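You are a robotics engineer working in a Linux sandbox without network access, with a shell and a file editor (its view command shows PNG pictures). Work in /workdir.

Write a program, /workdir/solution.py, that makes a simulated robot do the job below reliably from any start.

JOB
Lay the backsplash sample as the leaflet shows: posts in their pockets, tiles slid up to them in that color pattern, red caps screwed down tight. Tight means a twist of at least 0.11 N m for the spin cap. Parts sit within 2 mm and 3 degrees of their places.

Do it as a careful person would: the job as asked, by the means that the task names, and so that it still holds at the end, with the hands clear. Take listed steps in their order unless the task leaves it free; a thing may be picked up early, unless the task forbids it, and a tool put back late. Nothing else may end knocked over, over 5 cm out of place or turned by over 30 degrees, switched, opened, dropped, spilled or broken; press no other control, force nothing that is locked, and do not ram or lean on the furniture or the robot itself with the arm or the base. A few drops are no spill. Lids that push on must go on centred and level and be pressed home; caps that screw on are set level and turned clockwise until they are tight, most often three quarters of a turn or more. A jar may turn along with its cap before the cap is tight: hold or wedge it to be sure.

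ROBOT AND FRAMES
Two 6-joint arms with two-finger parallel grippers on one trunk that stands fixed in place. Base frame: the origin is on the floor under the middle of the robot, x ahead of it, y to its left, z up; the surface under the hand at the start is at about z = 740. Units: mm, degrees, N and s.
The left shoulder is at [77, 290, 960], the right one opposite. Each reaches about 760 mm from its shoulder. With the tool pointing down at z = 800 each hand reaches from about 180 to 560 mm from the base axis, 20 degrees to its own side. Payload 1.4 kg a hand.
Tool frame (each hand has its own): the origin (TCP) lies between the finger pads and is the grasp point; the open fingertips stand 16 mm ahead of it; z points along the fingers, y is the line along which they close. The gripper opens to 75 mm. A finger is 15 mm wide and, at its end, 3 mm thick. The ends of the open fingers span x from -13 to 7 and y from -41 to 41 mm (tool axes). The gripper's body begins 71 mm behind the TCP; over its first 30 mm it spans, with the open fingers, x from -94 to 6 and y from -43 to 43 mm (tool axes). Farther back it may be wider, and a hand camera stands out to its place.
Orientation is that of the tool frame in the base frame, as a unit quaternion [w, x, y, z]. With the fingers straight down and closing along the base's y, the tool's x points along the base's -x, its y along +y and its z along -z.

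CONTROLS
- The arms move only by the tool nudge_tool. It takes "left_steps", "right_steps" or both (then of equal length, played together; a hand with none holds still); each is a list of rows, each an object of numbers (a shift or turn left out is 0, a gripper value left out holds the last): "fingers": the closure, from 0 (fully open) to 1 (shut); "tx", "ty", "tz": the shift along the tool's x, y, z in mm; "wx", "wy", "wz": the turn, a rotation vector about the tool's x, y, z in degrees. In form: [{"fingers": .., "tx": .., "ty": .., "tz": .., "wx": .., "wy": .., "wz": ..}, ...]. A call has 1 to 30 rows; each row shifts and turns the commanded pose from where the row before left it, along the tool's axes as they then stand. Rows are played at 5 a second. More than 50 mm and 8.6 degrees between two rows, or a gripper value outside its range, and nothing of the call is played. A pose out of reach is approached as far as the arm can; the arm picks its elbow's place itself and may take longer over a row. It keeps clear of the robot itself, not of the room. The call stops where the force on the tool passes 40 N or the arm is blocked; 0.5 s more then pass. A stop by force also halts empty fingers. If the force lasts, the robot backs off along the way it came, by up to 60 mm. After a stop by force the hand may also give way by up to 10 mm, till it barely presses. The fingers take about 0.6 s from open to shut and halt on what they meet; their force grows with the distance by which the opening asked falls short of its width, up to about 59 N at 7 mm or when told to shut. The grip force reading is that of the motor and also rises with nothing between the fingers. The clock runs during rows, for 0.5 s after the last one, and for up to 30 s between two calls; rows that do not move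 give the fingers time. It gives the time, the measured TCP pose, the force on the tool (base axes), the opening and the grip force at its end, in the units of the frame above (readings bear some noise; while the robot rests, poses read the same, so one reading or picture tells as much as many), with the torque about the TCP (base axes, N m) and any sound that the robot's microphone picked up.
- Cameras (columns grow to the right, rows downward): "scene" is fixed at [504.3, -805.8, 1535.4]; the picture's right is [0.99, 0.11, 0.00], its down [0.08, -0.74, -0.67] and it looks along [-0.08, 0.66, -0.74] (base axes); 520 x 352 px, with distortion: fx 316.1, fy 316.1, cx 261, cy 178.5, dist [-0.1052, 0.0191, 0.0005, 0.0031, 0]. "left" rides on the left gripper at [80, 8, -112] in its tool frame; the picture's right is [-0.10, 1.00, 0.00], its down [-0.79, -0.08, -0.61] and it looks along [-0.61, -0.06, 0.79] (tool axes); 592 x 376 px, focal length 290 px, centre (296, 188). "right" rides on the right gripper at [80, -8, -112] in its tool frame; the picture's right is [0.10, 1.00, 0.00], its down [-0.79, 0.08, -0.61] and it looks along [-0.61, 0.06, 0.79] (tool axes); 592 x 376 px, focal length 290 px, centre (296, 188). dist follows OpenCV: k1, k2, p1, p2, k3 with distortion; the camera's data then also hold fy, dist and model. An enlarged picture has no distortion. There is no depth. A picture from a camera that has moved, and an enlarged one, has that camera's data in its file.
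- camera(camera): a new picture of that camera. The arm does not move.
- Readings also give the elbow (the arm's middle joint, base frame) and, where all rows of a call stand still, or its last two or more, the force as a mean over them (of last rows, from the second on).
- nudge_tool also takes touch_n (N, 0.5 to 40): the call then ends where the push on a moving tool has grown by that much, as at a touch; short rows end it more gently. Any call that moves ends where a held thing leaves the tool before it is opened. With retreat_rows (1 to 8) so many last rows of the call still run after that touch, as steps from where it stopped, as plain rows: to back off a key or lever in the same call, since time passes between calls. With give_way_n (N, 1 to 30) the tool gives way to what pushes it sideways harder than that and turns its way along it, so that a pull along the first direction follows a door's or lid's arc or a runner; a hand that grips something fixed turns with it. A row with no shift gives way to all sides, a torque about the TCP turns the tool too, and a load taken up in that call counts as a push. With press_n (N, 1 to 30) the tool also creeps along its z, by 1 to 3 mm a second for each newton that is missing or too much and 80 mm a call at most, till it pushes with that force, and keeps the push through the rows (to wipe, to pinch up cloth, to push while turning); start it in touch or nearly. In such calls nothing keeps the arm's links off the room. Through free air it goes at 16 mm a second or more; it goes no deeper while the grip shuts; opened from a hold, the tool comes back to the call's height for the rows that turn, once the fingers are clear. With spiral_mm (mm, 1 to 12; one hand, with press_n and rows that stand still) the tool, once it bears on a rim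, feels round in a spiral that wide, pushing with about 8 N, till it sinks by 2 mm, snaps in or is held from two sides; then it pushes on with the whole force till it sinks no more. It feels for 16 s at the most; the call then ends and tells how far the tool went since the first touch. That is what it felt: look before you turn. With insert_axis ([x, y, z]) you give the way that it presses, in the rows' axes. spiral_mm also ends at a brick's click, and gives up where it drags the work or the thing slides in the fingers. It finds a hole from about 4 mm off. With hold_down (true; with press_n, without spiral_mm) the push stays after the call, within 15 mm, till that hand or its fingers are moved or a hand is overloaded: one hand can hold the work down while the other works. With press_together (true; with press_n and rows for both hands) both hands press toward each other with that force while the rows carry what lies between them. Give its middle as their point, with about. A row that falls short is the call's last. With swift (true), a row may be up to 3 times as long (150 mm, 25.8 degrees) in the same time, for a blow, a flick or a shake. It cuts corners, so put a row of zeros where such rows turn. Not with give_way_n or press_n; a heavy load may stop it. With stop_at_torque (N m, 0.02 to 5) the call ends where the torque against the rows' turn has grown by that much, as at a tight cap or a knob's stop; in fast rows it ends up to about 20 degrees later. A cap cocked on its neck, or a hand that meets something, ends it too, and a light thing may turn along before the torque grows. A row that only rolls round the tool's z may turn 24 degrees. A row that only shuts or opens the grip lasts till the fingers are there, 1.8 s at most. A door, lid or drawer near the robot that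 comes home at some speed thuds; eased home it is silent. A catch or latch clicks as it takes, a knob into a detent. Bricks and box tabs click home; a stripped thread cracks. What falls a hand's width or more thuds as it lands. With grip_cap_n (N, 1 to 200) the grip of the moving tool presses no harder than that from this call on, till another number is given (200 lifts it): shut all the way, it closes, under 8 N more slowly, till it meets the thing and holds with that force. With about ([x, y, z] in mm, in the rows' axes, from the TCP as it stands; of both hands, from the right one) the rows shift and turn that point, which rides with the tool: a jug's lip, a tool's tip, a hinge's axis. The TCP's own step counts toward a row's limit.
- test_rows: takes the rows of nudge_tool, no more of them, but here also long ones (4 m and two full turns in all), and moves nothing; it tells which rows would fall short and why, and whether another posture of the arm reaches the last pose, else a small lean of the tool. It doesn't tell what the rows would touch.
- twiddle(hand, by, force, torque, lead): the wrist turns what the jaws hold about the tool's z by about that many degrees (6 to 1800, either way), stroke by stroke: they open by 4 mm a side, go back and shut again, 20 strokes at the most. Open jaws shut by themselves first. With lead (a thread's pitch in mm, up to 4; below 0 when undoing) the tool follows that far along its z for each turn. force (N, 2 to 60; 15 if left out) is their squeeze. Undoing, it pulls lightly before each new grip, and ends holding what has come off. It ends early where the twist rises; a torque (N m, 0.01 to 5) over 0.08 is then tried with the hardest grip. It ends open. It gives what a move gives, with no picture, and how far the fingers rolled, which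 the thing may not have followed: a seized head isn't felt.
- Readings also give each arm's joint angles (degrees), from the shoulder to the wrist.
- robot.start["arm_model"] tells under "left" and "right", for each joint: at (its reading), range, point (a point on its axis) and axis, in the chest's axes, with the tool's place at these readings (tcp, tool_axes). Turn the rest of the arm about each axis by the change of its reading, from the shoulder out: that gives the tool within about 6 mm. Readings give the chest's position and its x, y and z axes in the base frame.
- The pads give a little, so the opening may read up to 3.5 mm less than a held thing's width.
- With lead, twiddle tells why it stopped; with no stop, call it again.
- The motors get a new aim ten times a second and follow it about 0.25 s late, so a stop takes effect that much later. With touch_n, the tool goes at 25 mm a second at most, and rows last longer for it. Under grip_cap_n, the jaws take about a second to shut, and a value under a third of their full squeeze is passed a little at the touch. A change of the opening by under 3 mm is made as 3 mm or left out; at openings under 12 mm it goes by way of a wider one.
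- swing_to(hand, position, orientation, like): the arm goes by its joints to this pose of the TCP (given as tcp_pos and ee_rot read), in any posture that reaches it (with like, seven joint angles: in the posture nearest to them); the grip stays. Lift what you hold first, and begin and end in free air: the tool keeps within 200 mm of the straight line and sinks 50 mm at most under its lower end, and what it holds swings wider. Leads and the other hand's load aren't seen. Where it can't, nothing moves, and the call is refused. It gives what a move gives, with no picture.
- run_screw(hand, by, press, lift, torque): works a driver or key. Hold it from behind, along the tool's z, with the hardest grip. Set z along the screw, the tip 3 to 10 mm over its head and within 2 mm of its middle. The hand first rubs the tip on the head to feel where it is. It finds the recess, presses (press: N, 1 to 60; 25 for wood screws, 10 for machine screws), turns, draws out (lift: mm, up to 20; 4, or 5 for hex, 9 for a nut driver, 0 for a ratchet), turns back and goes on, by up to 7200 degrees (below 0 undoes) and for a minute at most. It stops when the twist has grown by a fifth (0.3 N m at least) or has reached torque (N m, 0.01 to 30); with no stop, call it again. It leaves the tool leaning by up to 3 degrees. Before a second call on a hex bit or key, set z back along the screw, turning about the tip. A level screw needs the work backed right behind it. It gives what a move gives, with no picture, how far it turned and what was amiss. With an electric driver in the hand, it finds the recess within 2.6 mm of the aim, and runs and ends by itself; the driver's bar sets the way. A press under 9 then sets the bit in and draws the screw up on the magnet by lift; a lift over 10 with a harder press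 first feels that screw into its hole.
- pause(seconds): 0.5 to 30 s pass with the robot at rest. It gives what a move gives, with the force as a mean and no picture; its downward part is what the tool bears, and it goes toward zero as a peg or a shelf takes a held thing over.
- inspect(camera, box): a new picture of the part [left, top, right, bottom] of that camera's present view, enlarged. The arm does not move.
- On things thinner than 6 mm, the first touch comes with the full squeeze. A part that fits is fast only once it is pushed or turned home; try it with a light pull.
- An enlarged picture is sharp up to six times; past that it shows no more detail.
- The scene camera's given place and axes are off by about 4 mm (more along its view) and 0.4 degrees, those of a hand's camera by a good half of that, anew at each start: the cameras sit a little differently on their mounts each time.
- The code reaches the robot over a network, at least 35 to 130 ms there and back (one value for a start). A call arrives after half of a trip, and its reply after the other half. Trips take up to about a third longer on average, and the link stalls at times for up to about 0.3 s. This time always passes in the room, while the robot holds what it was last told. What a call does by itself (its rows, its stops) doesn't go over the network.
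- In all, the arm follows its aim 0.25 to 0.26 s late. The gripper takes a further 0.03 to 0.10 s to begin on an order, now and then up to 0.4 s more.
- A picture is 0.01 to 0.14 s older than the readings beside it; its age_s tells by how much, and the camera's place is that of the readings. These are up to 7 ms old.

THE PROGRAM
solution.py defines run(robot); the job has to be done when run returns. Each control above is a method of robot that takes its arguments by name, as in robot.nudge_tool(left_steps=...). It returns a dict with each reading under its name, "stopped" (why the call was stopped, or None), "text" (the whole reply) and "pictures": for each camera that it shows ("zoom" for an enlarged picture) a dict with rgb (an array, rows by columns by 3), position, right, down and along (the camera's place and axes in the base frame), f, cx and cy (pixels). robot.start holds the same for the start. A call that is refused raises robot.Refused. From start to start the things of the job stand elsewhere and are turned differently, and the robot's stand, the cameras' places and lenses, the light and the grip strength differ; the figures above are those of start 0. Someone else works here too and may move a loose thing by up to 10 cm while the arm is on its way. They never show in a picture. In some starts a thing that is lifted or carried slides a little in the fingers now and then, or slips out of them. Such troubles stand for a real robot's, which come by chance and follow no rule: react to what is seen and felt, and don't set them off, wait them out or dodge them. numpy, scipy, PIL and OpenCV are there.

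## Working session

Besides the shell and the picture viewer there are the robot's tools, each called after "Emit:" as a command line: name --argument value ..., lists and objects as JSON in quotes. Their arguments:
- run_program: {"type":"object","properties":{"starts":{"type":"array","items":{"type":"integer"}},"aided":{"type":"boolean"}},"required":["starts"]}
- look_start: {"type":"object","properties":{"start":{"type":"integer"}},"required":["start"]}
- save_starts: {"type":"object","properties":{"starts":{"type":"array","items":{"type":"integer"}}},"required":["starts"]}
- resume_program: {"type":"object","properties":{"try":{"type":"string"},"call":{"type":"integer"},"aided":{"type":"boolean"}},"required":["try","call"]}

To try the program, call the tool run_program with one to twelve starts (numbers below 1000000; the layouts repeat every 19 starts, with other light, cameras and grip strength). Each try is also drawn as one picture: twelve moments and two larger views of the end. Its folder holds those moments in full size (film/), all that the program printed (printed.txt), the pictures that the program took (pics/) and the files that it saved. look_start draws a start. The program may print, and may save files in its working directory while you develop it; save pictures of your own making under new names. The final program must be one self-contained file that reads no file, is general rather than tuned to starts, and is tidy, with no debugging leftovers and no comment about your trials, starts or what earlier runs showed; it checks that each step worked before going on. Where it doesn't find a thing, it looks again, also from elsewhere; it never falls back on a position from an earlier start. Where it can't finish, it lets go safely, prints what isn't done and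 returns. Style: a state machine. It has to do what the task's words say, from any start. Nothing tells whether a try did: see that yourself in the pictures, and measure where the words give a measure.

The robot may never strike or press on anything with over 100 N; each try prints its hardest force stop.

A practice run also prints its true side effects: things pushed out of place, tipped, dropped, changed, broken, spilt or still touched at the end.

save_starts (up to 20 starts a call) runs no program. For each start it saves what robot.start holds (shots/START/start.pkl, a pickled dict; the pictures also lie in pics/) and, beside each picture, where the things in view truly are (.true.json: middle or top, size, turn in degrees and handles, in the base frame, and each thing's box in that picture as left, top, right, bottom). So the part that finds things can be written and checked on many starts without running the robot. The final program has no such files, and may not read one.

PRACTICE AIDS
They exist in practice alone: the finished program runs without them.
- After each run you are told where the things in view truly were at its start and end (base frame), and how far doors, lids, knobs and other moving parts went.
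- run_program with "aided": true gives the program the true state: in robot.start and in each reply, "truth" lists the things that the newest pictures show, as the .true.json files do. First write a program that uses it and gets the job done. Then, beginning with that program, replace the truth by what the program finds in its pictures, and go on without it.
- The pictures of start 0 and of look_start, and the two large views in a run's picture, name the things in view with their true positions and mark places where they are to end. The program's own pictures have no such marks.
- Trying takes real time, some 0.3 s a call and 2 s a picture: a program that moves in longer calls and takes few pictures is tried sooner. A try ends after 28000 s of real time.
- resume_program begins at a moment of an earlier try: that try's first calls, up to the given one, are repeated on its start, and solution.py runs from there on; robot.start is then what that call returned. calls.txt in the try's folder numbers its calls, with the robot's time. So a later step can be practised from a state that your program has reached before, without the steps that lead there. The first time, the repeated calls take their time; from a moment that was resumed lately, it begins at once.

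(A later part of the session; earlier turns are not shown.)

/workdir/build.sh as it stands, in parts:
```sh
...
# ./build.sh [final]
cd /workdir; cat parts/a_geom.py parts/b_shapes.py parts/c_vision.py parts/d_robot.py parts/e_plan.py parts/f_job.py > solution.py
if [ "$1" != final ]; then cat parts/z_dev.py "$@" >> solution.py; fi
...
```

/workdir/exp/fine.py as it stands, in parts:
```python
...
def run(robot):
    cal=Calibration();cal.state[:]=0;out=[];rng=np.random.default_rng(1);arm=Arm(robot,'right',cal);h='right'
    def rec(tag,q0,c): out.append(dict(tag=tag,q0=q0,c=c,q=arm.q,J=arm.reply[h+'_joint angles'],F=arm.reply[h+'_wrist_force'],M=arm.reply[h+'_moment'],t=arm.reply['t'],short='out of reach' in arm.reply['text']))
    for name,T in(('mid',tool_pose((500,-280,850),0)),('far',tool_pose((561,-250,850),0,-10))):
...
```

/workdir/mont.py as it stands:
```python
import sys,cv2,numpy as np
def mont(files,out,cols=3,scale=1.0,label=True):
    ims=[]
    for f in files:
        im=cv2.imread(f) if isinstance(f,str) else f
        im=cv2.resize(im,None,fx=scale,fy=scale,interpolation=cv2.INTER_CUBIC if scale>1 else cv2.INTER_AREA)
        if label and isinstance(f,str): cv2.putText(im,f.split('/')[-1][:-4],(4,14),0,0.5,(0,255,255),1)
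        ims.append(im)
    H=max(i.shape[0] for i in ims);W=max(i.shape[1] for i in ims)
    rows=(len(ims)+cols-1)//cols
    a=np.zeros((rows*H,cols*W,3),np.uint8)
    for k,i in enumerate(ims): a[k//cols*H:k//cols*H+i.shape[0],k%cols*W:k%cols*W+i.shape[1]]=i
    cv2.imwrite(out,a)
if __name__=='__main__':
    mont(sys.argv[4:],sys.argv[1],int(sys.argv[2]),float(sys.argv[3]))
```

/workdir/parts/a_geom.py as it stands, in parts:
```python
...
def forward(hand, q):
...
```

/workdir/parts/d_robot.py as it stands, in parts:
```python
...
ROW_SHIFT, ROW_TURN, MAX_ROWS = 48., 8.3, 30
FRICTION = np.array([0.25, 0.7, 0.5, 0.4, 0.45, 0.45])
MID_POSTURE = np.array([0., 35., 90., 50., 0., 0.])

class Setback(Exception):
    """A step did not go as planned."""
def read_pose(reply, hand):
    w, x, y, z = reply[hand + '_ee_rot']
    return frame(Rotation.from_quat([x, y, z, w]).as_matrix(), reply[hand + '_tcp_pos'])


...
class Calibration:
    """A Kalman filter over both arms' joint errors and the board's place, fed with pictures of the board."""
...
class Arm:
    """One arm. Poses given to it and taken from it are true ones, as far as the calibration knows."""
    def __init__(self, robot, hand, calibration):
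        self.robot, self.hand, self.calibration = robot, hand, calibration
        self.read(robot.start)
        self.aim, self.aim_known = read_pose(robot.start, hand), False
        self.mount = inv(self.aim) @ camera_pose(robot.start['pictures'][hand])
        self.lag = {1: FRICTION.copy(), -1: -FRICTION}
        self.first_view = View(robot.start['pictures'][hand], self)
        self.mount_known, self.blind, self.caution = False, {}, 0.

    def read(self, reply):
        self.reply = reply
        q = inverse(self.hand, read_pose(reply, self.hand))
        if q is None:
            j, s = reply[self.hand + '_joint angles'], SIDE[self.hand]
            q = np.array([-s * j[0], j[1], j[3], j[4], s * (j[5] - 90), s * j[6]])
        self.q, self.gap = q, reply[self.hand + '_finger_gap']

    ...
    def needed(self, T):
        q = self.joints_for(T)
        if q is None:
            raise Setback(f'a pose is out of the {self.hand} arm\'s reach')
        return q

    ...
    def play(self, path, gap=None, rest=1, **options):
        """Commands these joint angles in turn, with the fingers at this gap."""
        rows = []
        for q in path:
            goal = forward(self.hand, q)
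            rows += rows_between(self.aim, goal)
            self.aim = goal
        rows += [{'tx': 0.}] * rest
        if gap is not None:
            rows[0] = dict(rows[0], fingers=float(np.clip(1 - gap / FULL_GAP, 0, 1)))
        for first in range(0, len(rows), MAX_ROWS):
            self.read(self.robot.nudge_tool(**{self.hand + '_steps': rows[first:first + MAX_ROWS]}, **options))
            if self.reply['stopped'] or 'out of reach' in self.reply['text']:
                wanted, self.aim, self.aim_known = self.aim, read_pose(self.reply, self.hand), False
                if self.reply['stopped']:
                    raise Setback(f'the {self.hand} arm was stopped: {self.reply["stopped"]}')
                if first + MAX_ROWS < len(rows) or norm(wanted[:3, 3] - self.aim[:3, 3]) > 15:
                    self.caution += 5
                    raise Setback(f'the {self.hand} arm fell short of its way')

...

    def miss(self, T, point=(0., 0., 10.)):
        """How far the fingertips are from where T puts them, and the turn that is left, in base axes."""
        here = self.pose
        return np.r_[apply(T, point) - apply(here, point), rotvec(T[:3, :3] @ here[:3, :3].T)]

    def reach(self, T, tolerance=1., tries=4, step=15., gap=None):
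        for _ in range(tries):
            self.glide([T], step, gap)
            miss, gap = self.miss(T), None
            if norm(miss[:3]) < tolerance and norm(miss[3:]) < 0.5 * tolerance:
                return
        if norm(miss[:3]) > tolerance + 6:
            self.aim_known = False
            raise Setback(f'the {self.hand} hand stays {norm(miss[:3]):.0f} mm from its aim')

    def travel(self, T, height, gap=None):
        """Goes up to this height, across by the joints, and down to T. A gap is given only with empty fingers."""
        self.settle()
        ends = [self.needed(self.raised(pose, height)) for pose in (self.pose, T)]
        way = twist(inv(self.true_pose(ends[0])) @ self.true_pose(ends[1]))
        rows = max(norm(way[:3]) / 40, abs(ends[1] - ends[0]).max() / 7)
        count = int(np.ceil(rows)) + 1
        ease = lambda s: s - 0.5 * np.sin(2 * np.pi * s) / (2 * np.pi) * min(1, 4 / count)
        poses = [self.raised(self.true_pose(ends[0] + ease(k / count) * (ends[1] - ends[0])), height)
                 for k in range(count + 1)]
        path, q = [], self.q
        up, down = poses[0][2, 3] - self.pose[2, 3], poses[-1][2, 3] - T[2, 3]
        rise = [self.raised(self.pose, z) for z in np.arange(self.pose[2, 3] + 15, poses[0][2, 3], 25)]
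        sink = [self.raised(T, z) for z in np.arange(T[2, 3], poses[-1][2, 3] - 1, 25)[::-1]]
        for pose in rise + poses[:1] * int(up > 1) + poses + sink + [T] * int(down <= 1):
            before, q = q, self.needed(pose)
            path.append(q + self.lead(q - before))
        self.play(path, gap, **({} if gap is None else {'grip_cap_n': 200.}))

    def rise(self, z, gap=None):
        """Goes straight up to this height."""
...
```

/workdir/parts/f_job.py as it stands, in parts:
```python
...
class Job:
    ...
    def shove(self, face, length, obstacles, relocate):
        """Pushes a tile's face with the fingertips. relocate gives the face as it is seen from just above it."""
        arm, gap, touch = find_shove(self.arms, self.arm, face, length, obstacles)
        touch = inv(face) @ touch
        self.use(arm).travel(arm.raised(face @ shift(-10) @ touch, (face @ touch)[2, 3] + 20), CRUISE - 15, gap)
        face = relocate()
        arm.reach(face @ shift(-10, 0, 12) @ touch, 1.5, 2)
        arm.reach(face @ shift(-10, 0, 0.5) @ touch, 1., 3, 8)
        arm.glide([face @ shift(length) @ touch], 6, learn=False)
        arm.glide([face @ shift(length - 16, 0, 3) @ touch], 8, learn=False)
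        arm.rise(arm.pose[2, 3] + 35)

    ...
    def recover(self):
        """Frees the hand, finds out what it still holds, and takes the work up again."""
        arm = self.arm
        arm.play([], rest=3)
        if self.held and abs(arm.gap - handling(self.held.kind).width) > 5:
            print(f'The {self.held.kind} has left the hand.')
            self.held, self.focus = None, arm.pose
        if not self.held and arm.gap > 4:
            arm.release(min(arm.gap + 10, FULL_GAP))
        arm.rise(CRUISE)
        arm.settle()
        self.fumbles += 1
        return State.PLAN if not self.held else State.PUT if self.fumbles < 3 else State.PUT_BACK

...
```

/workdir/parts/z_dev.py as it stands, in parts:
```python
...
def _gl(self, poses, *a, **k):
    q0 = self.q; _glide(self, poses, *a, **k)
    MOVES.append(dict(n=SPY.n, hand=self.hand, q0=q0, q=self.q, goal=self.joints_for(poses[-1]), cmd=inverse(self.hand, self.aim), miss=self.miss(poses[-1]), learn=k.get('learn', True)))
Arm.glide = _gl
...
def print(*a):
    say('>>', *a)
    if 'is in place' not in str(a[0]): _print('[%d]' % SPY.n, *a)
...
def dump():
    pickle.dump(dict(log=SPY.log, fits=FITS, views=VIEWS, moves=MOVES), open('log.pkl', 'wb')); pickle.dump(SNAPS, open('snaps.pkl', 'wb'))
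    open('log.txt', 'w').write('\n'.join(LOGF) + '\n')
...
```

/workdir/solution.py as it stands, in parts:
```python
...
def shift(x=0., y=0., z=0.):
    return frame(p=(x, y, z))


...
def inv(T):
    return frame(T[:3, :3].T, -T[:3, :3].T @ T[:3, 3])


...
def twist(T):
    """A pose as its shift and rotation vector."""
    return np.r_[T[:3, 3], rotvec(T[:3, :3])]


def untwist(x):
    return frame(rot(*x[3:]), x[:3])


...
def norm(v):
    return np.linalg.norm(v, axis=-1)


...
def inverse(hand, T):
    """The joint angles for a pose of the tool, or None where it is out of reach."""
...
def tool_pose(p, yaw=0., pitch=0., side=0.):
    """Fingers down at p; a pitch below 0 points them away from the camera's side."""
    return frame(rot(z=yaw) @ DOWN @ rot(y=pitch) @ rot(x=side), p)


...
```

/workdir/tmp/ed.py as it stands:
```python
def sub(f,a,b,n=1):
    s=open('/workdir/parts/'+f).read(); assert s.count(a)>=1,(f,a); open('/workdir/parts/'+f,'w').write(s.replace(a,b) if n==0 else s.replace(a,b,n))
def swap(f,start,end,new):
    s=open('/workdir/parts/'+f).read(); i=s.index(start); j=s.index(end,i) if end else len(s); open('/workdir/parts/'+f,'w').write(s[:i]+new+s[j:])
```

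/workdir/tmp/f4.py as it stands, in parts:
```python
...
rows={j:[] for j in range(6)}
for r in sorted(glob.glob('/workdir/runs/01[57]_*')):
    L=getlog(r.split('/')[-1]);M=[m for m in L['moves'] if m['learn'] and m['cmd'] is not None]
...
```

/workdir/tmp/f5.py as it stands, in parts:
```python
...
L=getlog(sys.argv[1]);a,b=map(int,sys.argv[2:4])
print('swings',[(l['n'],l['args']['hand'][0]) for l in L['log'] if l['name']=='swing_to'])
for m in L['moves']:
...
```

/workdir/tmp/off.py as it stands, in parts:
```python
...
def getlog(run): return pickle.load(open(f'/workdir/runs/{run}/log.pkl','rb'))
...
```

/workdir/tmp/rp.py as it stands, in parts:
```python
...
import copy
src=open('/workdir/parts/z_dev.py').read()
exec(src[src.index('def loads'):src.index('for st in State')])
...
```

```bash
cd /workdir/tmp; cat > f6.py <<'E'
from off import *
np.set_printoptions(precision=1,suppress=True,linewidth=220)
run=sys.argv[1];L=getlog(run);a,b=map(int,sys.argv[2:4])
for m in L['moves']:
    if a<=m['n']<=b:
        r=[l for l in L['log'] if l['n']==m['n']][0];h=m['hand']
        T=forward(h,m['q']);print(m['n'],int(m['learn']),'rows',len(r['args'][h+'_steps']),'tcp',T[:3,3],'q',m['q'][1:4],'dq',(m['q']-m['q0'])[:4],'cmd-q',(m['cmd']-m['q'])[:4],'miss',m['miss'][:3],'F',r['r'][h+'_wrist_force'])
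E
python3 f6.py 017_start10 208 226; python3 f6.py 017_start4 168 189;python3 f6.py 017_start4 394 416; python3 f6.py 017_start9 131 138; python3 f6.py 017_start17 174 182
```

```text
209 1 rows 2 tcp [687.7 190.3 794.8] q [68.1 51.3 25.8] dq [ 0.2  0.6  0.1 -0.7] cmd-q [ 0.1  1.2 -0.8 -0.5] miss [ 0.3 -0.9 -1.8] F [-4.8, 1.2, 0.6]
210 1 rows 2 tcp [687.3 188.4 792.1] q [68.6 50.9 25.8] dq [-0.2  0.5 -0.4  0. ] cmd-q [-0.1  0.9 -0.4 -0.6] miss [0.8 0.9 0.8] F [-4.5, 1.0, 0.9]
211 1 rows 3 tcp [688.5 190.2 781.4] q [69.8 51.2 24.1] dq [ 0.2  1.2  0.3 -1.7] cmd-q [ 0.2  0.8  0.4 -0.4] miss [-0.4 -0.9 -0.1] F [0.7, -1.2, 0.8]
212 0 rows 19 tcp [585.5 192.7 780.9] q [47.7 95.9  1.7] dq [ -3.2 -22.1  44.7 -22.4] cmd-q [-0.2 -1.   0.5 -0.1] miss [-3.   0.8 -3.1] F [2.6, -1.8, -1.7]
213 0 rows 3 tcp [597.8 191.8 781.2] q [49.9 91.   4.9] dq [ 0.4  2.2 -4.9  3.2] cmd-q [ 0.4  1.  -0.8  0.5] miss [ 1.2  1.  -0.2] F [-4.1, 0.6, 1.4]
214 1 rows 4 tcp [598.7 191.3 820.3] q [45.1 89.7 10.7] dq [-0.  -4.8 -1.3  5.8] cmd-q [ 0.  -0.9 -0.2  0. ] miss [-1.1  0.5 -3.6] F [4.4, -1.0, -1.9]
221 1 rows 2 tcp [669.1 193.4 795.3] q [63.5 60.5 21.4] dq [ 0.2  0.8 -0.  -0.6] cmd-q [ 0.2  1.1 -0.5 -0.3] miss [-0.7 -1.  -2.2] F [-1.9, 0.5, 0.7]
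222 1 rows 2 tcp [668.  191.9 792.6] q [63.8 60.2 21.8] dq [-0.1  0.3 -0.2  0.4] cmd-q [ 0.1  0.9 -0.2 -0. ] miss [0.6 0.5 0.4] F [-1.8, 1.2, 0.9]
223 1 rows 3 tcp [667.9 191.8 781.7] q [64.9 60.6 20.3] dq [-0.   1.1  0.3 -1.5] cmd-q [ 0.1  1.   0.3 -0.6] miss [ 0.7  0.6 -0.4] F [-1.0, 0.4, 2.0]
224 0 rows 14 tcp [602.1 190.1 787.3] q [50.1 90.1  4.2] dq [ -2.6 -14.9  29.5 -16.1] cmd-q [-0.2 -0.8  1.   0.6] miss [-8.8  1.1 -8.3] F [3.6, -0.8, -0.6]
225 0 rows 3 tcp [610.  189.9 780.6] q [52.8 85.4  7.9] dq [ 0.5  2.7 -4.7  3.7] cmd-q [ 0.3  0.9 -0.6  0.6] miss [0.1 1.6 1.5] F [-3.7, 0.5, 1.3]
226 1 rows 4 tcp [609.4 189.1 816.6] q [48.3 84.5 13.1] dq [-0.1 -4.5 -0.8  5.2] cmd-q [ 0.1 -0.9 -0.6  0.3] miss [ 0.4  0.8 -0.5] F [-1.6, 0.8, -2.5]
169 1 rows 2 tcp [648.1 238.1 788.7] q [63.9 55.5 37.2] dq [-0.1 -0.2  1.1 -1.2] cmd-q [ 0.1 -0.1  1.5 -1.3] miss [-2.  -0.  -6.3] F [1.4, 0.5, 0.3]
170 1 rows 2 tcp [644.7 238.8 779.7] q [64.1 57.3 35.7] dq [ 0.1  0.1  1.8 -1.6] cmd-q [ 0.2  0.8  0.2 -0.2] miss [ 1.3 -0.7  2.6] F [0.7, -0.5, 0.4]
171 1 rows 3 tcp [646.6 237.9 773. ] q [65.  57.  34.7] dq [-0.1  1.  -0.3 -1. ] cmd-q [ 0.1  0.9 -0.1 -0.6] miss [-0.6  0.2 -2.2] F [-2.5, -0.4, 0.2]
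172 1 rows 2 tcp [645.9 238.4 769.9] q [65.1 57.7 33.9] dq [ 0.1  0.1  0.7 -0.8] cmd-q [0.2 1.  0.  0.1] miss [ 0.1 -0.3  0.8] F [0.8, 0.0, 0.3]
173 0 rows 14 tcp [581.  248.9 776.6] q [48.7 89.1 17.6] dq [  1.1 -16.5  31.4 -16.3] cmd-q [ 0.5 -0.8  0.7  0.7] miss [-8.5  0.9 -8. ] F [3.9, 0.2, -0.1]
174 0 rows 3 tcp [587.7 245.4 775.9] q [50.9 84.6 21.3] dq [-0.2  2.2 -4.5  3.7] cmd-q [-0.1  1.8 -1.3  1. ] miss [ 1.   1.8 -3.9] F [-5.0, -0.2, 2.0]
175 1 rows 4 tcp [588.5 246.1 812.5] q [46.9 82.6 27.1] dq [ 0.1 -4.  -1.9  5.8] cmd-q [-0.  -1.2 -0.   0.2] miss [-0.7 -0.7 -1.5] F [-0.1, 1.1, -1.1]
182 1 rows 2 tcp [630.7 242.5 781.6] q [66.6 48.6 49.3] dq [ 0.2 -0.2  1.4 -1.2] cmd-q [ 0.4 -1.5  0.9 -0.5] miss [-1.   1.7 -0.4] F [4.4, -1.0, -0.2]
183 1 rows 2 tcp [630.7 242.9 781.3] q [66.6 48.8 49.1] dq [ 0.  -0.1  0.2 -0.2] cmd-q [ 0.4 -1.4  1.  -0.4] miss [-1.   1.2 -0.1] F [3.7, -0.8, -2.1]
184 1 rows 3 tcp [630.9 243.2 769.7] q [67.3 50.  47. ] dq [ 0.   0.8  1.2 -2.1] cmd-q [ 0.3  0.8  0.6 -0. ] miss [-1.2  1.  -0.1] F [-0.1, -0.8, 1.1]
185 1 rows 2 tcp [628.4 244.4 768.6] q [67.2 50.5 47.2] dq [ 0.1 -0.2  0.5  0.2] cmd-q [ 0.2 -1.1 -0.2  0.4] miss [ 1.3 -0.3  1. ] F [0.4, -0.3, -0.4]
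186 1 rows 2 tcp [628.9 243.8 768.1] q [67.5 50.  47.5] dq [-0.1  0.3 -0.5  0.3] cmd-q [ 0.1  0.6 -0.1  0.2] miss [0.8 0.3 1.5] F [-0.3, 0.6, 0.2]
187 0 rows 11 tcp [576.1 252.3 771.8] q [52.2 79.4 32.4] dq [ -0.1 -15.3  29.4 -15. ] cmd-q [ 0.1 -1.1  1.1  0.1] miss [-4.8  1.2 -4.1] F [4.6, -0.8, -1.3]
188 0 rows 3 tcp [585.4 251.3 768.9] q [55.2 74.1 35.6] dq [ 0.   3.  -5.3  3.1] cmd-q [ 0.3  1.  -1.2  1.2] miss [ 2.  -0.5  2.1] F [-4.1, 0.5, 0.6]
189 1 rows 4 tcp [584.2 251.1 804.4] q [51.5 72.3 41.1] dq [-0.  -3.7 -1.7  5.5] cmd-q [ 0.  -1.  -0.5  0.3] miss [ 1.3  0.2 -0.3] F [0.0, -0.6, -1.5]
395 1 rows 2 tcp [ 645.3 -394.8  786.5] q [63.9 56.5 34.7] dq [ 0.1  0.7  0.5 -0.3] cmd-q [-0.2  1.2 -1.7  0.7] miss [ 3.1 -1.5  0.9] F [-6.8, 2.1, 1.3]
396 1 rows 2 tcp [ 646.2 -396.6  786.6] q [63.9 56.5 34.4] dq [-0.2  0.1  0.  -0.4] cmd-q [-0.3  1.5 -1.7  1.1] miss [2.2 0.2 0.8] F [1.5, -0.7, 1.2]
397 1 rows 3 tcp [ 646.2 -396.1  772.6] q [65.6 56.3 33.3] dq [ 0.1  1.7 -0.2 -1.1] cmd-q [-0.2  0.9 -0.9 -0.6] miss [ 2.3 -0.3  3.3] F [-0.2, 0.4, 0.2]
398 1 rows 2 tcp [ 646.3 -396.2  772.7] q [65.6 56.5 33. ] dq [-0.1 -0.1  0.2 -0.3] cmd-q [-0.   1.  -1.1  0.8] miss [ 2.2 -0.2  3.2] F [-0.7, 0.5, -0.1]
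399 1 rows 2 tcp [ 645.4 -396.2  771.5] q [65.6 56.4 33.3] dq [ 0.1  0.1 -0.1  0.3] cmd-q [ 0.   0.9 -1.1  0.5] miss [ 3.2 -0.2  4.4] F [-3.4, 1.2, 0.0]
400 0 rows 13 tcp [ 577.8 -398.   780.3] q [48.7 88.2 16.9] dq [ -2.4 -16.9  31.8 -16.3] cmd-q [-0.3 -0.7  0.6 -0.1] miss [-4.4  2.2 -6. ] F [3.7, 0.3, -0.7]
401 0 rows 3 tcp [ 586.3 -397.1  779.1] q [51.1 83.4 20.6] dq [ 0.3  2.4 -4.8  3.6] cmd-q [ 0.3  1.7 -1.3  0.6] miss [ 3.6  1.  -1.7] F [-4.6, 0.4, 2.0]
402 1 rows 4 tcp [ 584.3 -398.7  816. ] q [46.5 82.7 25.5] dq [-0.2 -4.6 -0.7  4.9] cmd-q [ 0.1 -0.5 -1.2  1. ] miss [ 1.9  1.6 -2. ] F [-1.1, 0.7, -2.3]
409 1 rows 2 tcp [ 627.9 -397.1  786.3] q [63.  55.7 43.6] dq [-0.3  0.4  1.  -1.1] cmd-q [-0.4  1.3 -0.4 -0.2] miss [ 1.8 -0.3  0.6] F [-2.2, 0.6, 1.2]
410 1 rows 2 tcp [ 627.9 -397.5  786.6] q [63.  55.7 43.7] dq [-0.  -0.  -0.   0.1] cmd-q [-0.4  1.5 -1.6  1.1] miss [1.8 0.1 0.3] F [-1.9, -0.4, 0.7]
411 1 rows 3 tcp [ 634.6 -397.   781.1] q [64.  55.5 41.6] dq [ 0.1  1.  -0.2 -2.1] cmd-q [-0.3  1.5 -0.7  0.3] miss [-5.  -0.3 -5.5] F [3.5, -0.5, 1.6]
412 1 rows 2 tcp [ 623.6 -397.4  770.2] q [64.3 56.7 42.5] dq [-0.2  0.3  1.2  0.9] cmd-q [-0.3  1.4 -1.2  0.6] miss [ 6.3 -0.1  5.1] F [-8.5, 0.2, 0.6]
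413 1 rows 2 tcp [ 627.4 -398.2  771. ] q [64.9 55.5 42.6] dq [-0.1  0.6 -1.2  0.1] cmd-q [-0.   0.9 -0.7 -0. ] miss [2.5 0.7 4.4] F [-5.1, 1.7, -0.2]
414 0 rows 11 tcp [ 571.6 -398.9  776.1] q [50.  83.7 28. ] dq [ -0.7 -14.9  28.3 -14.6] cmd-q [-0.3 -0.6  0.3  0.4] miss [-1.5  1.3 -2.1] F [4.2, -0.5, 0.2]
415 0 rows 3 tcp [ 584.7 -397.4  774.9] q [53.2 77.6 31.6] dq [ 0.2  3.2 -6.1  3.6] cmd-q [ 0.1  1.3 -1.5  1.3] miss [ 1.9 -0.3  2.3] F [-4.3, -0.2, -0.2]
416 1 rows 4 tcp [ 582.4 -398.7  810.4] q [49.3 76.2 37. ] dq [-0.1 -3.9 -1.4  5.3] cmd-q [-0.  -0.4 -1.4  0.9] miss [ 2.2  1.3 -0.5] F [-0.5, 0.0, -1.0]
132 1 rows 2 tcp [652.  319.6 786.7] q [68.2 45.3 47.2] dq [ 0.   1.2 -0.  -1. ] cmd-q [-0.   0.4  0.9 -1. ] miss [ 0.3  0.6 -0.5] F [-1.0, -1.2, 0.0]
133 1 rows 3 tcp [656.1 320.5 779.9] q [68.8 46.  44.9] dq [-0.   0.6  0.6 -2.3] cmd-q [ 0.   0.6  1.1 -0.7] miss [-3.9 -0.5 -5.1] F [0.9, -0.3, 1.4]
134 1 rows 2 tcp [652.5 319.8 773.6] q [69.1 46.6 44.8] dq [-0.   0.3  0.6 -0.1] cmd-q [ 0.   0.4  0.8 -0.2] miss [-0.2  0.4  1. ] F [-1.9, -0.4, 0.6]
135 1 rows 2 tcp [651.5 320.2 774.4] q [69.1 46.3 45.4] dq [-0.  -0.  -0.3  0.6] cmd-q [ 0.  -1.4  0.6 -0.3] miss [ 0.9 -0.   0.2] F [4.6, 0.0, -0.1]
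136 0 rows 11 tcp [600.9 314.8 777.6] q [53.2 77.4 28.7] dq [ -0.  -15.9  31.  -16.7] cmd-q [ 0.2 -1.1  1.2  0.2] miss [-7.   0.2 -4.6] F [4.6, 0.1, 0.3]
137 0 rows 3 tcp [611.5 316.6 777.9] q [56.3 71.1 32.9] dq [ 0.1  3.  -6.3  4.2] cmd-q [ 0.3  0.9 -0.7  0.7] miss [-1.4 -0.1 -1.8] F [-4.6, -0.6, 0.5]
138 1 rows 4 tcp [613.3 316.1 815.4] q [52.8 68.7 38.2] dq [-0.1 -3.4 -2.4  5.3] cmd-q [ 0.1 -1.1 -0.1  0.3] miss [-1.9  0.4 -2.1] F [0.8, -0.5, -1.5]
175 1 rows 2 tcp [643.3 252.6 783.5] q [61.9 60.9 32.8] dq [-0.2  0.6  0.1 -0.3] cmd-q [-0.2  0.8  0.4 -0.8] miss [2.  0.9 2.8] F [-1.7, 0.7, 0.8]
176 1 rows 2 tcp [645.6 253.3 785.8] q [61.6 61.3 31.9] dq [ 0.1 -0.3  0.4 -0.9] cmd-q [-0.  -0.9 -0.  -0.2] miss [-0.5  0.2  0.6] F [7.2, -0.6, -1.2]
177 1 rows 3 tcp [648.4 253.4 779.2] q [62.3 61.7 29.9] dq [ 0.   0.8  0.4 -1.9] cmd-q [-0.1  1.4  0.   0.2] miss [-3.4  0.1 -4.4] F [0.7, -0.3, 0.9]
178 1 rows 2 tcp [646.9 252.7 776. ] q [62.6 61.8 30. ] dq [-0.2  0.3  0.1  0. ] cmd-q [-0.1  1.3 -0.3  0.8] miss [-1.9  0.7 -1.3] F [-1.2, 0.4, 0.5]
179 1 rows 2 tcp [644.7 254.4 771.1] q [63.2 61.5 30.5] dq [ 0.2  0.6 -0.3  0.6] cmd-q [ 0.1  0.7 -0.4  0.2] miss [ 0.4 -0.9  3.6] F [-3.8, 0.1, 0.3]
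180 0 rows 14 tcp [577.  253.  778.3] q [47.  92.1 14.7] dq [ -1.5 -16.2  30.6 -15.8] cmd-q [-0.4 -0.6  0.5  0.7] miss [-7.6  1.5 -5.7] F [4.2, 0.2, -0.5]
181 0 rows 3 tcp [585.  255.5 773.6] q [49.8 87.3 18.2] dq [ 0.3  2.8 -4.8  3.5] cmd-q [ 0.1  1.2 -1.2  0.8] miss [ 1.1 -1.2  2.2] F [-5.6, 0.3, 1.6]
182 1 rows 4 tcp [585.  255.6 809.5] q [45.4 86.3 23.1] dq [ 0.1 -4.4 -0.9  4.9] cmd-q [-0.1 -0.5 -1.2  0.9] miss [ 0.2 -0.1 -0.5] F [2.5, -1.1, -2.0]
```

```bash
cd /workdir/tmp; python3 - <<'E'
from off import *
for r in sorted(glob.glob('/workdir/runs/01[57]_*')):
    L=getlog(r.split('/')[-1])
    for l in L['log']:
        if 'out of reach' in l['r'].get('text','') : 
            t=l['r']['text'];i=t.find('out of reach');print(r[-11:],l['n'],l['name'],t[max(0,i-150):i+200].replace('\n',' | '))
l=[l for l in L['log'] if l['name']=='swing_to'][1];print(l['r']['text'][:700])
E
sed -n 1,200p /workdir/parts/c_vision.py
```

```text
/015_start0 339 nudge_tool ger_gap: 20.9 | right_finger_force: 0.0 | right_joint angles: [60.9, 26.8, 0.0, 110.8, 42.7, 91.9, -56.5] | right_elbow: [127.9, -177.9, 1195.8] | right hand out of reach, approached as far as the arm can: row 7 (row 7: the arm would meet the robot's body; short by 24.0 mm and 0.0 degrees) | right joints allow a turn about the tool's z of: [180.0, -60.0] | che
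/015_start0 491 nudge_tool inger_gap: 0.3 | right_finger_force: 0.0 | right_joint angles: [-18.5, 60.6, 0.0, 34.1, 86.7, 92.5, 73.2] | right_elbow: [297.0, -379.0, 1090.0] | right hand out of reach, approached as far as the arm can: row 6 (row 6: joint 4 at its end (1 is at the shoulder); short by 5.0 mm and 0.0 degrees) | right joints allow a turn about the tool's z of: [40.0, 0.0] | c
t: 12.8
left_tcp_pos: [274.9, 473.5, 944.3]
left_ee_rot: [0.014, -0.149, 0.988, 0.026]
left_wrist_force: [-0.7, 0.2, 0.4]
left_moment: [-0.02, -0.05, -0.04]
left_finger_gap: 0.0
left_finger_force: 41.1
left_joint angles: [-34.9, 7.9, 0.0, 104.0, 65.4, 91.9, -17.9]
left_elbow: [106.1, 332.1, 1221.1]
right_tcp_pos: [292.8, -416.6, 985.6]
right_ee_rot: [-0.001, 0.001, 1.0, -0.005]
right_wrist_force: [0.4, 0.1, -0.2]
right_moment: [0.0, 0.03, 0.0]
right_finger_gap: 74.9
right_finger_force: 0.0
right_joint angles: [-22.5, 6.0, 0.0, 96.9, 76.9, 90.6, -22.4]
right_elbow: [104.0, -318.1, 1222.9]
chest position: [-0.2, 0.0, 959.9]
chest axes: [[1.0, 0.0, 0.0], [0.0, 1.0, 0.0], [0.0, 0.0, 1.0]]

# ---------------------------------------------------------------- pictures

class View:
    """A picture from a hand's camera, with the readings that go with it."""

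    def __init__(self, picture, arm):
        self.rgb = np.asarray(picture['rgb'], np.float32)
        self.f, self.centre = picture['f'], np.array([picture['cx'], picture['cy']])
        self.arm, self.q, self.gap = arm, arm.q.copy(), arm.gap

    @property
    def tool(self):
        return self.arm.true_pose(self.q)

    @property
    def camera(self):
        return self.tool @ self.arm.mount

    def project(self, points):
        """Pixels for points in the camera's frame."""
        return self.centre + self.f * points[..., :2] / np.maximum(points[..., 2:], 5.)

    def sample(self, image, pixels, outside=0):
        x, y = np.float32(pixels[..., 0] - 0.5), np.float32(pixels[..., 1] - 0.5)
        return cv2.remap(image, x, y, cv2.INTER_LINEAR, borderMode=cv2.BORDER_CONSTANT, borderValue=outside)

    def shade(self, solids, margin):
        """A mask of the pixels that these solids (in the camera's frame) hide, grown by a margin in mm."""
        mask = np.zeros(self.rgb.shape[:2], np.uint8)
        for solid in solids:
            if solid[:, 2].min() > 5:
                hull = cv2.convexHull(np.int32(np.clip(self.project(solid), -9000, 9000)))
                cv2.fillConvexPoly(mask, hull, 255)
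                cv2.polylines(mask, [hull], True, 255, int(np.clip(2 * margin * self.f / solid[:, 2].max(), 1, 80)))
        return mask

    def hidden(self, solids=(), margin=1.5):
        """A mask of what the gripper and these solids (in the base frame) hide."""
        from_tool, from_base = inv(self.arm.mount), inv(self.camera)
        return self.shade([apply(from_tool, s) for s in gripper_solids(self.gap)]
                          + [apply(from_base, s) for s in solids], margin)


def trace(contour, T, view, spacing):
    """Points along a contour, as seen with the thing at T in the camera's frame, and their outward normals."""
    ring = contour.vertices
    if contour.form == 'solid':
        ring = ring[cv2.convexHull(np.float32(view.project(apply(T, ring))), clockwise=True, returnPoints=False).ravel()]
    if contour.form in ('solid', 'face'):
        ring = np.r_[ring, ring[:1]]
    sides = np.diff(ring, axis=0)
    lengths = norm(sides)
    ends = np.cumsum(lengths)
    along = np.arange(spacing / 2, ends[-1], spacing * (2 if ends[-1] > 600 else 1))
    index = np.searchsorted(ends, along)
    left = ends[index] - along
    keep = (lengths[index] < 10) | (np.minimum(left, lengths[index] - left) > 1.5)
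    index, left = index[keep], left[keep]
    tangents = sides[index] / lengths[index, None]
    points = ring[index + 1] - tangents * left[:, None]
    step = view.project(apply(T, points + 0.1 * tangents)) - view.project(apply(T, points))
    return points, np.c_[-step[:, 1], step[:, 0]] / (norm(step)[:, None] + 1e-9)


def match(shape, T, view, mask, reach):
    """Searches across each contour, within reach (mm). Gives points, normals, found pixels and strengths."""
    rows = []
    for number, contour in enumerate(shape.contours):
        points, normals = trace(contour, T, view, shape.spacing)
        seen = apply(T, points)
        pixels = view.project(seen)
        covers = [c.vertices for c in shape.contours if c.form == 'solid' and c is not contour]
        covers = covers if contour.form == 'solid' else shape.solids[1:] if contour.wall else []
        blind = mask | view.shade([apply(T, c) for c in covers], 1.) if covers else mask
        free = (view.sample(blind, pixels[None], 255)[0] == 0) & (seen[:, 2] > 30) if len(points) else []
        if not np.any(free):
            continue
        points, normals, seen, pixels = points[free], normals[free], seen[free], pixels[free]
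        scale = view.f / np.median(seen[:, 2])
        blur = max(0.7, 0.3 * scale)
        pad = 3 * blur + scale * (4 if contour.form == 'ridge' else contour.wall)
        offsets = np.arange(-np.ceil(reach * scale + pad), np.ceil(reach * scale + pad) + 0.1, 0.5)
        rays = pixels[:, None] + offsets[:, None] * normals[:, None]
        tone = contour.tone(view.sample(view.rgb, rays))
        blocked = view.sample(blind, rays, 255) > 0
        if contour.form == 'ridge':
            width = max(1.6 * scale, 1.)
            score = 2.5 * (gaussian_filter1d(tone, 1.5 * width, axis=1) - gaussian_filter1d(tone, 4 * width, axis=1))
        else:
            score = -5 * blur * gaussian_filter1d(tone, 2 * blur, axis=1, order=1)
        score[cv2.dilate(np.uint8(blocked), np.ones((1, 2 * int(2 * blur) + 1))) > 0] = 0
        if contour.wall:
            drop = ((view.project(apply(T, points - contour.wall * UP)) - pixels) * normals).sum(1)
            lower = np.minimum(np.arange(len(offsets)) + np.int32(2 * np.maximum(drop, 0))[:, None], len(offsets) - 1)
            score = np.sqrt(np.maximum(score, 0) + 0.003)
            score = (0.6 * score + 0.4 * np.take_along_axis(score, lower, 1)) ** 2
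        near = np.exp(-0.5 * (offsets / (reach * scale)) ** 2) * (abs(offsets) <= 1.2 * reach * scale + 1)
        peak = np.pad((score[:, 1:-1] >= score[:, :-2]) & (score[:, 1:-1] > score[:, 2:]), ((0, 0), (1, 1)))
        best = np.clip((score * near * peak).argmax(1), 1, len(offsets) - 2)
        a, b, c = (score[np.arange(len(best)), best + k] for k in (-1, 0, 1))
        found = offsets[best] + 0.25 * np.clip((a - c) / np.minimum(a - 2 * b + c, -1e-9), -1, 1)
        strength = np.clip(b / 0.12, 0, 1) * (b > 0.04) * (near[best] > 0)
        rows.append(np.c_[points, normals, pixels + found[:, None] * normals, strength, np.full(len(b), number)])
    return np.concatenate(rows) if rows else np.zeros((0, 9))


@dataclass
class Fit:
    """A measured pose. Support is the share of the contour in sight that agrees with it, length that part in mm."""
    pose: np.ndarray
    support: float
    length: float
    information: np.ndarray
    surprise: float = 0.

    def good(self, support=0.6, length=40.):
        return self.support >= support and self.length >= length

    def doubt(self):
        """The standard deviations of the pose, along and about its own axes."""
        return np.sqrt(np.diag(np.linalg.inv(self.information)))


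def fit(shape, views, guess, spread, reaches=(6, 3, 1.5, 1), covers=(), masks=None):
    """Moves a shape from the guess, which is good to this spread in its own axes, onto its edges in the pictures."""
    masks = masks or [view.hidden(covers) for view in views]
    cameras = [inv(view.camera) for view in views]
    prior = np.diag(1 / np.square(np.asarray(spread, float)))
    pose, information, agree = guess, prior, np.zeros(0)
    for reach in reaches:
        found = [match(shape, C @ pose, view, mask, reach) for C, view, mask in zip(cameras, views, masks)]
        if sum(len(m) for m in found) < 6:
            return Fit(guess, 0., 0., prior)
        for slack in (0.5, 0.3, 0.2, 0.15):
            information, gradient, agree = prior.copy(), prior @ twist(inv(guess) @ pose), []
            for C, view, m in zip(cameras, views, found):
                T = C @ pose
                seen = apply(T, m[:, :3])
                depth = seen[:, 2]
                miss = ((view.project(seen) - m[:, 5:7]) * m[:, 3:5]).sum(1) * depth / view.f
                pull = np.c_[m[:, 3:5], -(m[:, 3:5] * seen[:, :2]).sum(1) / depth] @ T[:3, :3]
                J = np.c_[pull, np.radians(np.cross(m[:, :3], pull))]
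                noise = np.hypot(0.25, 0.6 * depth / view.f)
                weight = m[:, 7] / noise ** 2 / 2 / (1 + (miss / np.maximum(slack * reach, 0.7 * noise)) ** 2)
                information += J.T @ (J * weight[:, None])
                gradient += J.T @ (miss * weight)
                agree.append((m[:, 7] > 0) & (abs(miss) < 1.5 * noise))
            pose = pose @ untwist(-np.linalg.solve(information, gradient))
            agree = np.concatenate(agree)
    off = twist(inv(guess) @ pose)
    return Fit(pose, agree.mean(), agree.sum() * shape.spacing / len(views), information, np.sqrt(off @ prior @ off))


# ---------------------------------------------------------------- finding things

WORK_AREA = ((130., 760.), (-790., 560.))


class Plan:
    """A picture laid out flat at a height, as seen from above: rows run along y, columns along x."""

    def __init__(self, view, z, step=1., covers=(), radius=430.):
        self.step, self.z, self.eye = step, z, view.camera[:3, 3]
        axes = [np.arange(max(low, c - radius), max(min(high, c + radius), low + 9), step)
                for (low, high), c in zip(WORK_AREA, self.eye)]
        self.origin = np.array([axes[0][0], axes[1][0]])
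        x, y = np.meshgrid(*axes)
        seen = apply(inv(view.camera), np.dstack([x, y, np.full(x.shape, z)]))
        pixels = view.project(seen)
        self.rgb = view.sample(cv2.GaussianBlur(view.rgb, (0, 0), 0.6), pixels)
        self.valid = (view.sample(view.hidden(covers), pixels, 255) == 0) & (seen[..., 2] > 30)
        self.valid[[0, -1]] = self.valid[:, [0, -1]] = False
        self.rim = cv2.dilate(np.uint8(~self.valid), np.ones((5, 5))) > 0

    def blobs(self, mask, opening):
        """Rectangles round the patches of a mask: pose, length, width, fill, and the share of outline cut off."""
        kernel = cv2.getStructuringElement(cv2.MORPH_ELLIPSE, (opening, opening))
        mask = cv2.morphologyEx(np.uint8(mask & self.valid), cv2.MORPH_OPEN, kernel)
        for outline in cv2.findContours(mask, cv2.RETR_EXTERNAL, cv2.CHAIN_APPROX_NONE)[0]:
            if 60 < len(outline) < 600:
                centre, (a, b), angle = cv2.minAreaRect(outline)
                pose = flat(*(self.origin + self.step * np.array(centre)), self.z, angle + 90 * (b > a))
                cut = self.rim[outline[:, 0, 1], outline[:, 0, 0]].mean()
                yield pose, max(a, b) * self.step, min(a, b) * self.step, cv2.contourArea(outline) / (a * b + 1), cut

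    def masks(self, kind):
        rgb = self.rgb
        if kind == 'cap':
            return [(share(rgb, (1, -2, 1)) > level) & (rgb[..., 0] > 1.6 * rgb[..., 2]) for level in (0.19, 0.25)]
        if 'green' in kind:
            tint = np.minimum(share(rgb, (-1, 1, 0)), share(rgb, (0, 1, -1)) + 0.01)
            return [tint > level for level in (0.012, 0.03, 0.06)]
        if 'blue' in kind:
            tint = np.minimum(share(rgb, (-0.5, 0, 0.5)), share(rgb, (0, -1, 1)))
            return [tint > level for level in (0.02, 0.05, 0.09)]
        warmth = share(rgb, (1, 0, -1))
        plain = (share(rgb, (-1, 1, 0)) < 0.035) & (warmth > -0.08)
        return [plain & (warmth < limit) & (rgb[..., 2] > level)
                for limit, levels in ((0.1, (45, 70, 95, 120, 145, 165, 185, 200, 215)), (0.06, (45, 95)), (0.03, (45, 95)))
```

```bash
cd /workdir; cat tmp/ed.py; python3 - <<'E'
exec(open('/workdir/tmp/ed.py').read())
D='d_robot'
import inspect
print(inspect.getsource(sub) if False else '')
E
sed -n 200,290p parts/c_vision.py
```

```text
def sub(f,a,b,n=1):
    s=open('/workdir/parts/'+f).read(); assert s.count(a)>=1,(f,a); open('/workdir/parts/'+f,'w').write(s.replace(a,b) if n==0 else s.replace(a,b,n))
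def swap(f,start,end,new):
    s=open('/workdir/parts/'+f).read(); i=s.index(start); j=s.index(end,i) if end else len(s); open('/workdir/parts/'+f,'w').write(s[:i]+new+s[j:])

                for limit, levels in ((0.1, (45, 70, 95, 120, 145, 165, 185, 200, 215)), (0.06, (45, 95)), (0.03, (45, 95)))
                for level in levels]

    def guesses(self, kind):
        """Rough poses of the patches that have a thing's colour and size."""
        length, width = sorted(SHAPES[kind].size, reverse=True)
        found = []
        for mask in self.masks(kind):
            for pose, a, b, fill, cut in self.blobs(mask, 13 if kind == 'post' else 7):
                if kind == 'cap':
                    fits = 27 < b < 52 and a < 85 and fill > 0.6
                elif kind == 'post':
                    fits = 22 < b < 48 and 30 < a < 62 and fill > 0.7
                else:
                    fits = 0.85 < a / length < 1.2 and 0.8 < b / width < 1.3 and fill > 0.62
                if fits and cut < 0.3:
                    found.append((cut - fill + abs(a / length - 1) + abs(b / width - 1), pose))
        kept = []
        for _, pose in sorted(found, key=lambda f: f[0]):
            if all(apart(pose, other) > 15 for other in kept):
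                kept.append(pose)
        return kept


def board_guesses(view, covers=()):
    """Rough poses of the board, from the pattern of its yellow ribs on grey."""
    plan = Plan(view, BOARD_TOP + 2, 1.5, covers)
    tone = np.float32(yellow(plan.rgb))
    around = cv2.morphologyEx(tone, cv2.MORPH_OPEN, np.ones((7, 7)))
    ribs = np.float32((tone - around > 0.15) & (cv2.dilate(around, np.ones((7, 7))) < 0.25) & ~plan.rim)
    if ribs.sum() < 60:
        return []
    grey = np.float32(((abs(around) < 0.25) - 1.) * plan.valid)
    small = [cv2.resize(image, None, fx=1 / 3, fy=1 / 3, interpolation=cv2.INTER_AREA) for image in (ribs, grey)]
    step, half = 4.5, 48
    near = cv2.GaussianBlur(small[0], (0, 0), 1.)
    best = []
    for yaw in range(0, 360, 4):
        lines, area = np.zeros((2, 2 * half + 1, 2 * half + 1), np.float32)
        spot = lambda points: np.int32(np.round(apply(turn(z=yaw), points)[:, :2] / step + half))
        cv2.polylines(lines, [spot(c.vertices) for c in SHAPES['board'].contours if c.form == 'ridge'], False, 1)
        cv2.fillConvexPoly(area, spot(rectangle(350, 180, 0)), 1)
        score = (cv2.filter2D(near, -1, lines, borderType=cv2.BORDER_CONSTANT)
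                 + 0.015 * cv2.filter2D(small[1], -1, area, borderType=cv2.BORDER_CONSTANT))
        _, top, _, place = cv2.minMaxLoc(score)
        best.append((top, flat(*(plan.origin + step * np.array(place) + 1.5), BOARD_TOP, yaw)))
    top, pose = max(best, key=lambda b: b[0])
    return [pose, pose @ turn(z=180)] if top > 3 else []


def find_board(view, covers=()):
    """The board in one picture, whichever way it lies, or None."""
    fits = [fit(SHAPES['board'], [view], guess, (15, 15, 12, 4, 4, 4), (14, 10, 6, 3, 2), covers)
            for guess in board_guesses(view, covers)]
    fits.sort(key=lambda f: -f.support)
    if fits and fits[0].good(0.7, 450) and fits[0].support > fits[1].support + 0.04:
        return fits[0]
    return None


def refine(kind, views, rough, height, covers=(), slack=1.):
    """Fits a loose thing that stands upright near a rough pose, with its underside at about this height."""
    pose = levelled(rough, height)
    if kind.endswith('tile'):
        return fit(SHAPES[kind], views, pose, (10, 10, 4 * slack, 1.5 * slack, 1.5 * slack, 8), (8, 4, 2, 1.5), covers)
    spread = (10, 10, 4 * slack, 10, 10, 20)
    starts = [pose @ turn(z=90), pose] if kind == 'post' else [pose]
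    fits = [fit(SHAPES[kind], views, start, spread, (8, 6, 4, 2.5, 1.5, 1), covers) for start in starts]
    return max(fits, key=lambda f: f.support - 0.04 * f.surprise ** 2)


def find_parts(view, kinds, covers=(), slack=1.):
    """The loose things of these kinds that a picture shows, as pairs of kind and fit."""
    found, plans = [], {}
    for kind in kinds:
        underside, level = {'post': (744., 747.), 'cap': (744., 757.)}.get(kind, (BOARD_TOP, BOARD_TOP + 7))
        if level not in plans:
            plans[level] = Plan(view, level, covers=covers)
        for rough in plans[level].guesses(kind):
            result = refine(kind, [view], rough, underside, covers, slack)
            if result.good(0.6, 0.9 * sum(SHAPES[kind].size)) and result.surprise < 4:
                found.append((kind, result))
    return found
```

```bash
cd /workdir; cp -r parts tmp/parts_017; python3 - <<'E'
exec(open('/workdir/tmp/ed.py').read())
D='d_robot.py';J='f_job.py'
sub(D,"FRICTION = np.array([0.25, 0.7, 0.5, 0.4, 0.45, 0.45])","FRICTION = np.array([0.2, 0.85, 0.45, 0.25, 0.33, 0.28])")
sub(D,"self.aim, self.aim_known = read_pose(robot.start, hand), False","self.aim, self.bias = read_pose(robot.start, hand), np.zeros(6)")
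sub(D,"        self.lag = {1: FRICTION.copy(), -1: -FRICTION}\n","")
swap(D,"            if self.reply['stopped'] or 'out of reach' in self.reply['text']:","    def miss(self",'''            here = read_pose(self.reply, self.hand)
            if self.reply['stopped']:
                self.aim = here
                raise Setback(f'the {self.hand} arm was stopped: {self.reply["stopped"]}')
            if 'out of reach' in self.reply['text'] and norm(here[:3, 3] - self.aim[:3, 3]) > 15:
                self.aim, self.caution = here, self.caution + 5
                raise Setback(f'the {self.hand} arm fell short of its way')

    def settle(self):
        """Gives the present aim as an absolute command, since the sum of many small steps drifts."""
        x, y, z, w = Rotation.from_matrix(self.aim[:3, :3]).as_quat().tolist()
        try:
            self.read(self.robot.swing_to(hand=self.hand, position=self.aim[:3, 3].tolist(), orientation=[w, x, y, z],
                                          like=list(self.reply[self.hand + '_joint angles'])))
        except self.robot.Refused:
            return
        self.bias = np.zeros(6)

    def lead(self, way):
        """How far ahead the command has to lie for the joints to go this way against their friction."""
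        return self.bias + FRICTION * np.sign(way) * (abs(way) > np.array([0.04, 0.04, 0.04, 0.1, 0.1, 0.1]))

    def glide(self, poses, step=15., gap=None):
        """Goes through these poses on straight lines, so many mm a row."""
        path, here, q = [], self.pose, self.q
        for goal in poses:
            change = twist(inv(here) @ goal)
            count = int(max(1, np.ceil(norm(change[:3]) / step), np.ceil(norm(change[3:]) / min(step / 3, 7.6))))
            for s in np.arange(1, count + 1) / count:
                before, q = q, self.needed(here @ untwist(s * change))
                path.append(q + self.lead(q - before))
            here = goal
        self.play(path, gap)

''')
swap(D,"    def reach(self","    def travel(",'''    def reach(self, T, tolerance=1., tries=4, step=15., gap=None):
        """Goes to T, and leans the command further for as long as the tool stays off it."""
        for _ in range(tries):
            self.glide([T], step, gap)
            miss, gap = self.miss(T), None
            if norm(miss[:3]) < tolerance and norm(miss[3:]) < 0.5 * tolerance:
                return
            self.bias = self.bias + GAIN * min(1, 4 / (norm(miss) + 0.01)) * (self.needed(T) - self.q)
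        if norm(miss[:3]) > tolerance + 5:
            raise Setback(f'the {self.hand} hand stays {norm(miss[:3]):.0f} mm from its aim')

''')
sub(D,"MID_POSTURE =","GAIN = 0.4\nMID_POSTURE =")
sub(D,"        self.settle()\n        ends =","        self.bias = np.zeros(6)\n        ends =")
sub(D,"{'grip_cap_n': 200.}))\n","{'grip_cap_n': 200.}))\n        self.settle()\n")
sub(J,", learn=False","",0)
sub(J,"        arm.settle()\n","")
sub('z_dev.py',"learn=k.get('learn', True)","learn=True, bias=self.bias.copy()")
E
grep -n "learn\|aim_known\|lag" parts/*.py | cut -c1-160
cat > exp/fine2.py <<'E'
import pickle
def run(robot):
    global GAIN
    cal=Calibration();cal.state[:]=0;out=[];rng=np.random.default_rng(1);arm=Arm(robot,'right',cal);h='right'
    for name,T in(('near',tool_pose((380,-400,790+40),30)),('mid',tool_pose((500,-200,830),0)),('far',tool_pose((615,-250,830),0,-17))):
        print(name,inverse(h,T))
        for gain in(0,.3,.6):
            GAIN=gain
            for k in range(5):
                arm.travel(shift(z=25)@T,850)
                for i in range(2):
                    G=shift(*rng.normal(0,2,2),(-0,-15)[i])@T;ms=[]
                    for n in range(4):
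                        arm.glide([G],10);m=arm.miss(G);ms.append(m)
                        arm.bias=arm.bias+GAIN*min(1,4/(norm(m)+.01))*(arm.needed(G)-arm.q)
                    out.append(dict(tag=(name,gain),ms=np.array(ms)))
    T=tool_pose((660,-300,830),0,-28)
    for k in range(4):
        arm.travel(T,850);arm.reach(shift(z=-12)@T,1,3,8)
        for d in(10,20,40,70):
            G=shift(-d,0,-12)@T;arm.glide([G],6);print('draw',d,arm.miss(G).round(1))
    pickle.dump(out,open('fine.pkl','wb'))
E
cat parts/[a-d]*.py exp/fine2.py > solution.py; python3 -c "
from solution import *
for T in (tool_pose((380,-400,790+40),30),tool_pose((500,-200,830),0),tool_pose((615,-250,830),0,-17),tool_pose((660,-300,830),0,-28)):
  print(inverse('right',T),inverse('right',shift(z=25)@T))"
```

```text
parts/z_dev.py:42:    MOVES.append(dict(n=SPY.n, hand=self.hand, q0=q0, q=self.q, goal=self.joints_for(poses[-1]), cmd=inverse(self.hand, self.aim), miss=self.m
[-12.28785041  28.42332686 104.23044043  47.34623272  -0.
  42.28785041] [-12.28785041  26.01321468 101.58845996  52.39832536  -0.
  42.28785041]
[ 11.67371031  57.94515799  52.60343573  69.45140627  -0.
 -11.67371031] [ 11.67371031  57.2731698   48.1749913   74.5518389   -0.
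 -11.67371031]
None None
None None
```

```bash
cd /workdir; sed -i 's/(615,-250,830)/(590,-250,830)/; s/(660,-300,830)/(625,-300,830)/' exp/fine2.py; cat parts/[a-d]*.py exp/fine2.py > solution.py; python3 -c "
from solution import *
for T in (tool_pose((590,-250,830),0,-17),tool_pose((625,-300,830),0,-28)):
  print(inverse('right',T),inverse('right',shift(z=25)@T))"
```

```text
[ 5.45628234 61.66442619 44.9623055  56.44588099 -1.59305773 -5.21921524] [ 5.45628234 61.65884363 39.29201185 62.1217572  -1.59305773 -5.21921524]
[ 0.         57.23436871 55.66207243 39.10355887 -0.          0.        ] [ 0.         56.24733662 51.79956679 43.9530966  -0.          0.        ]
```

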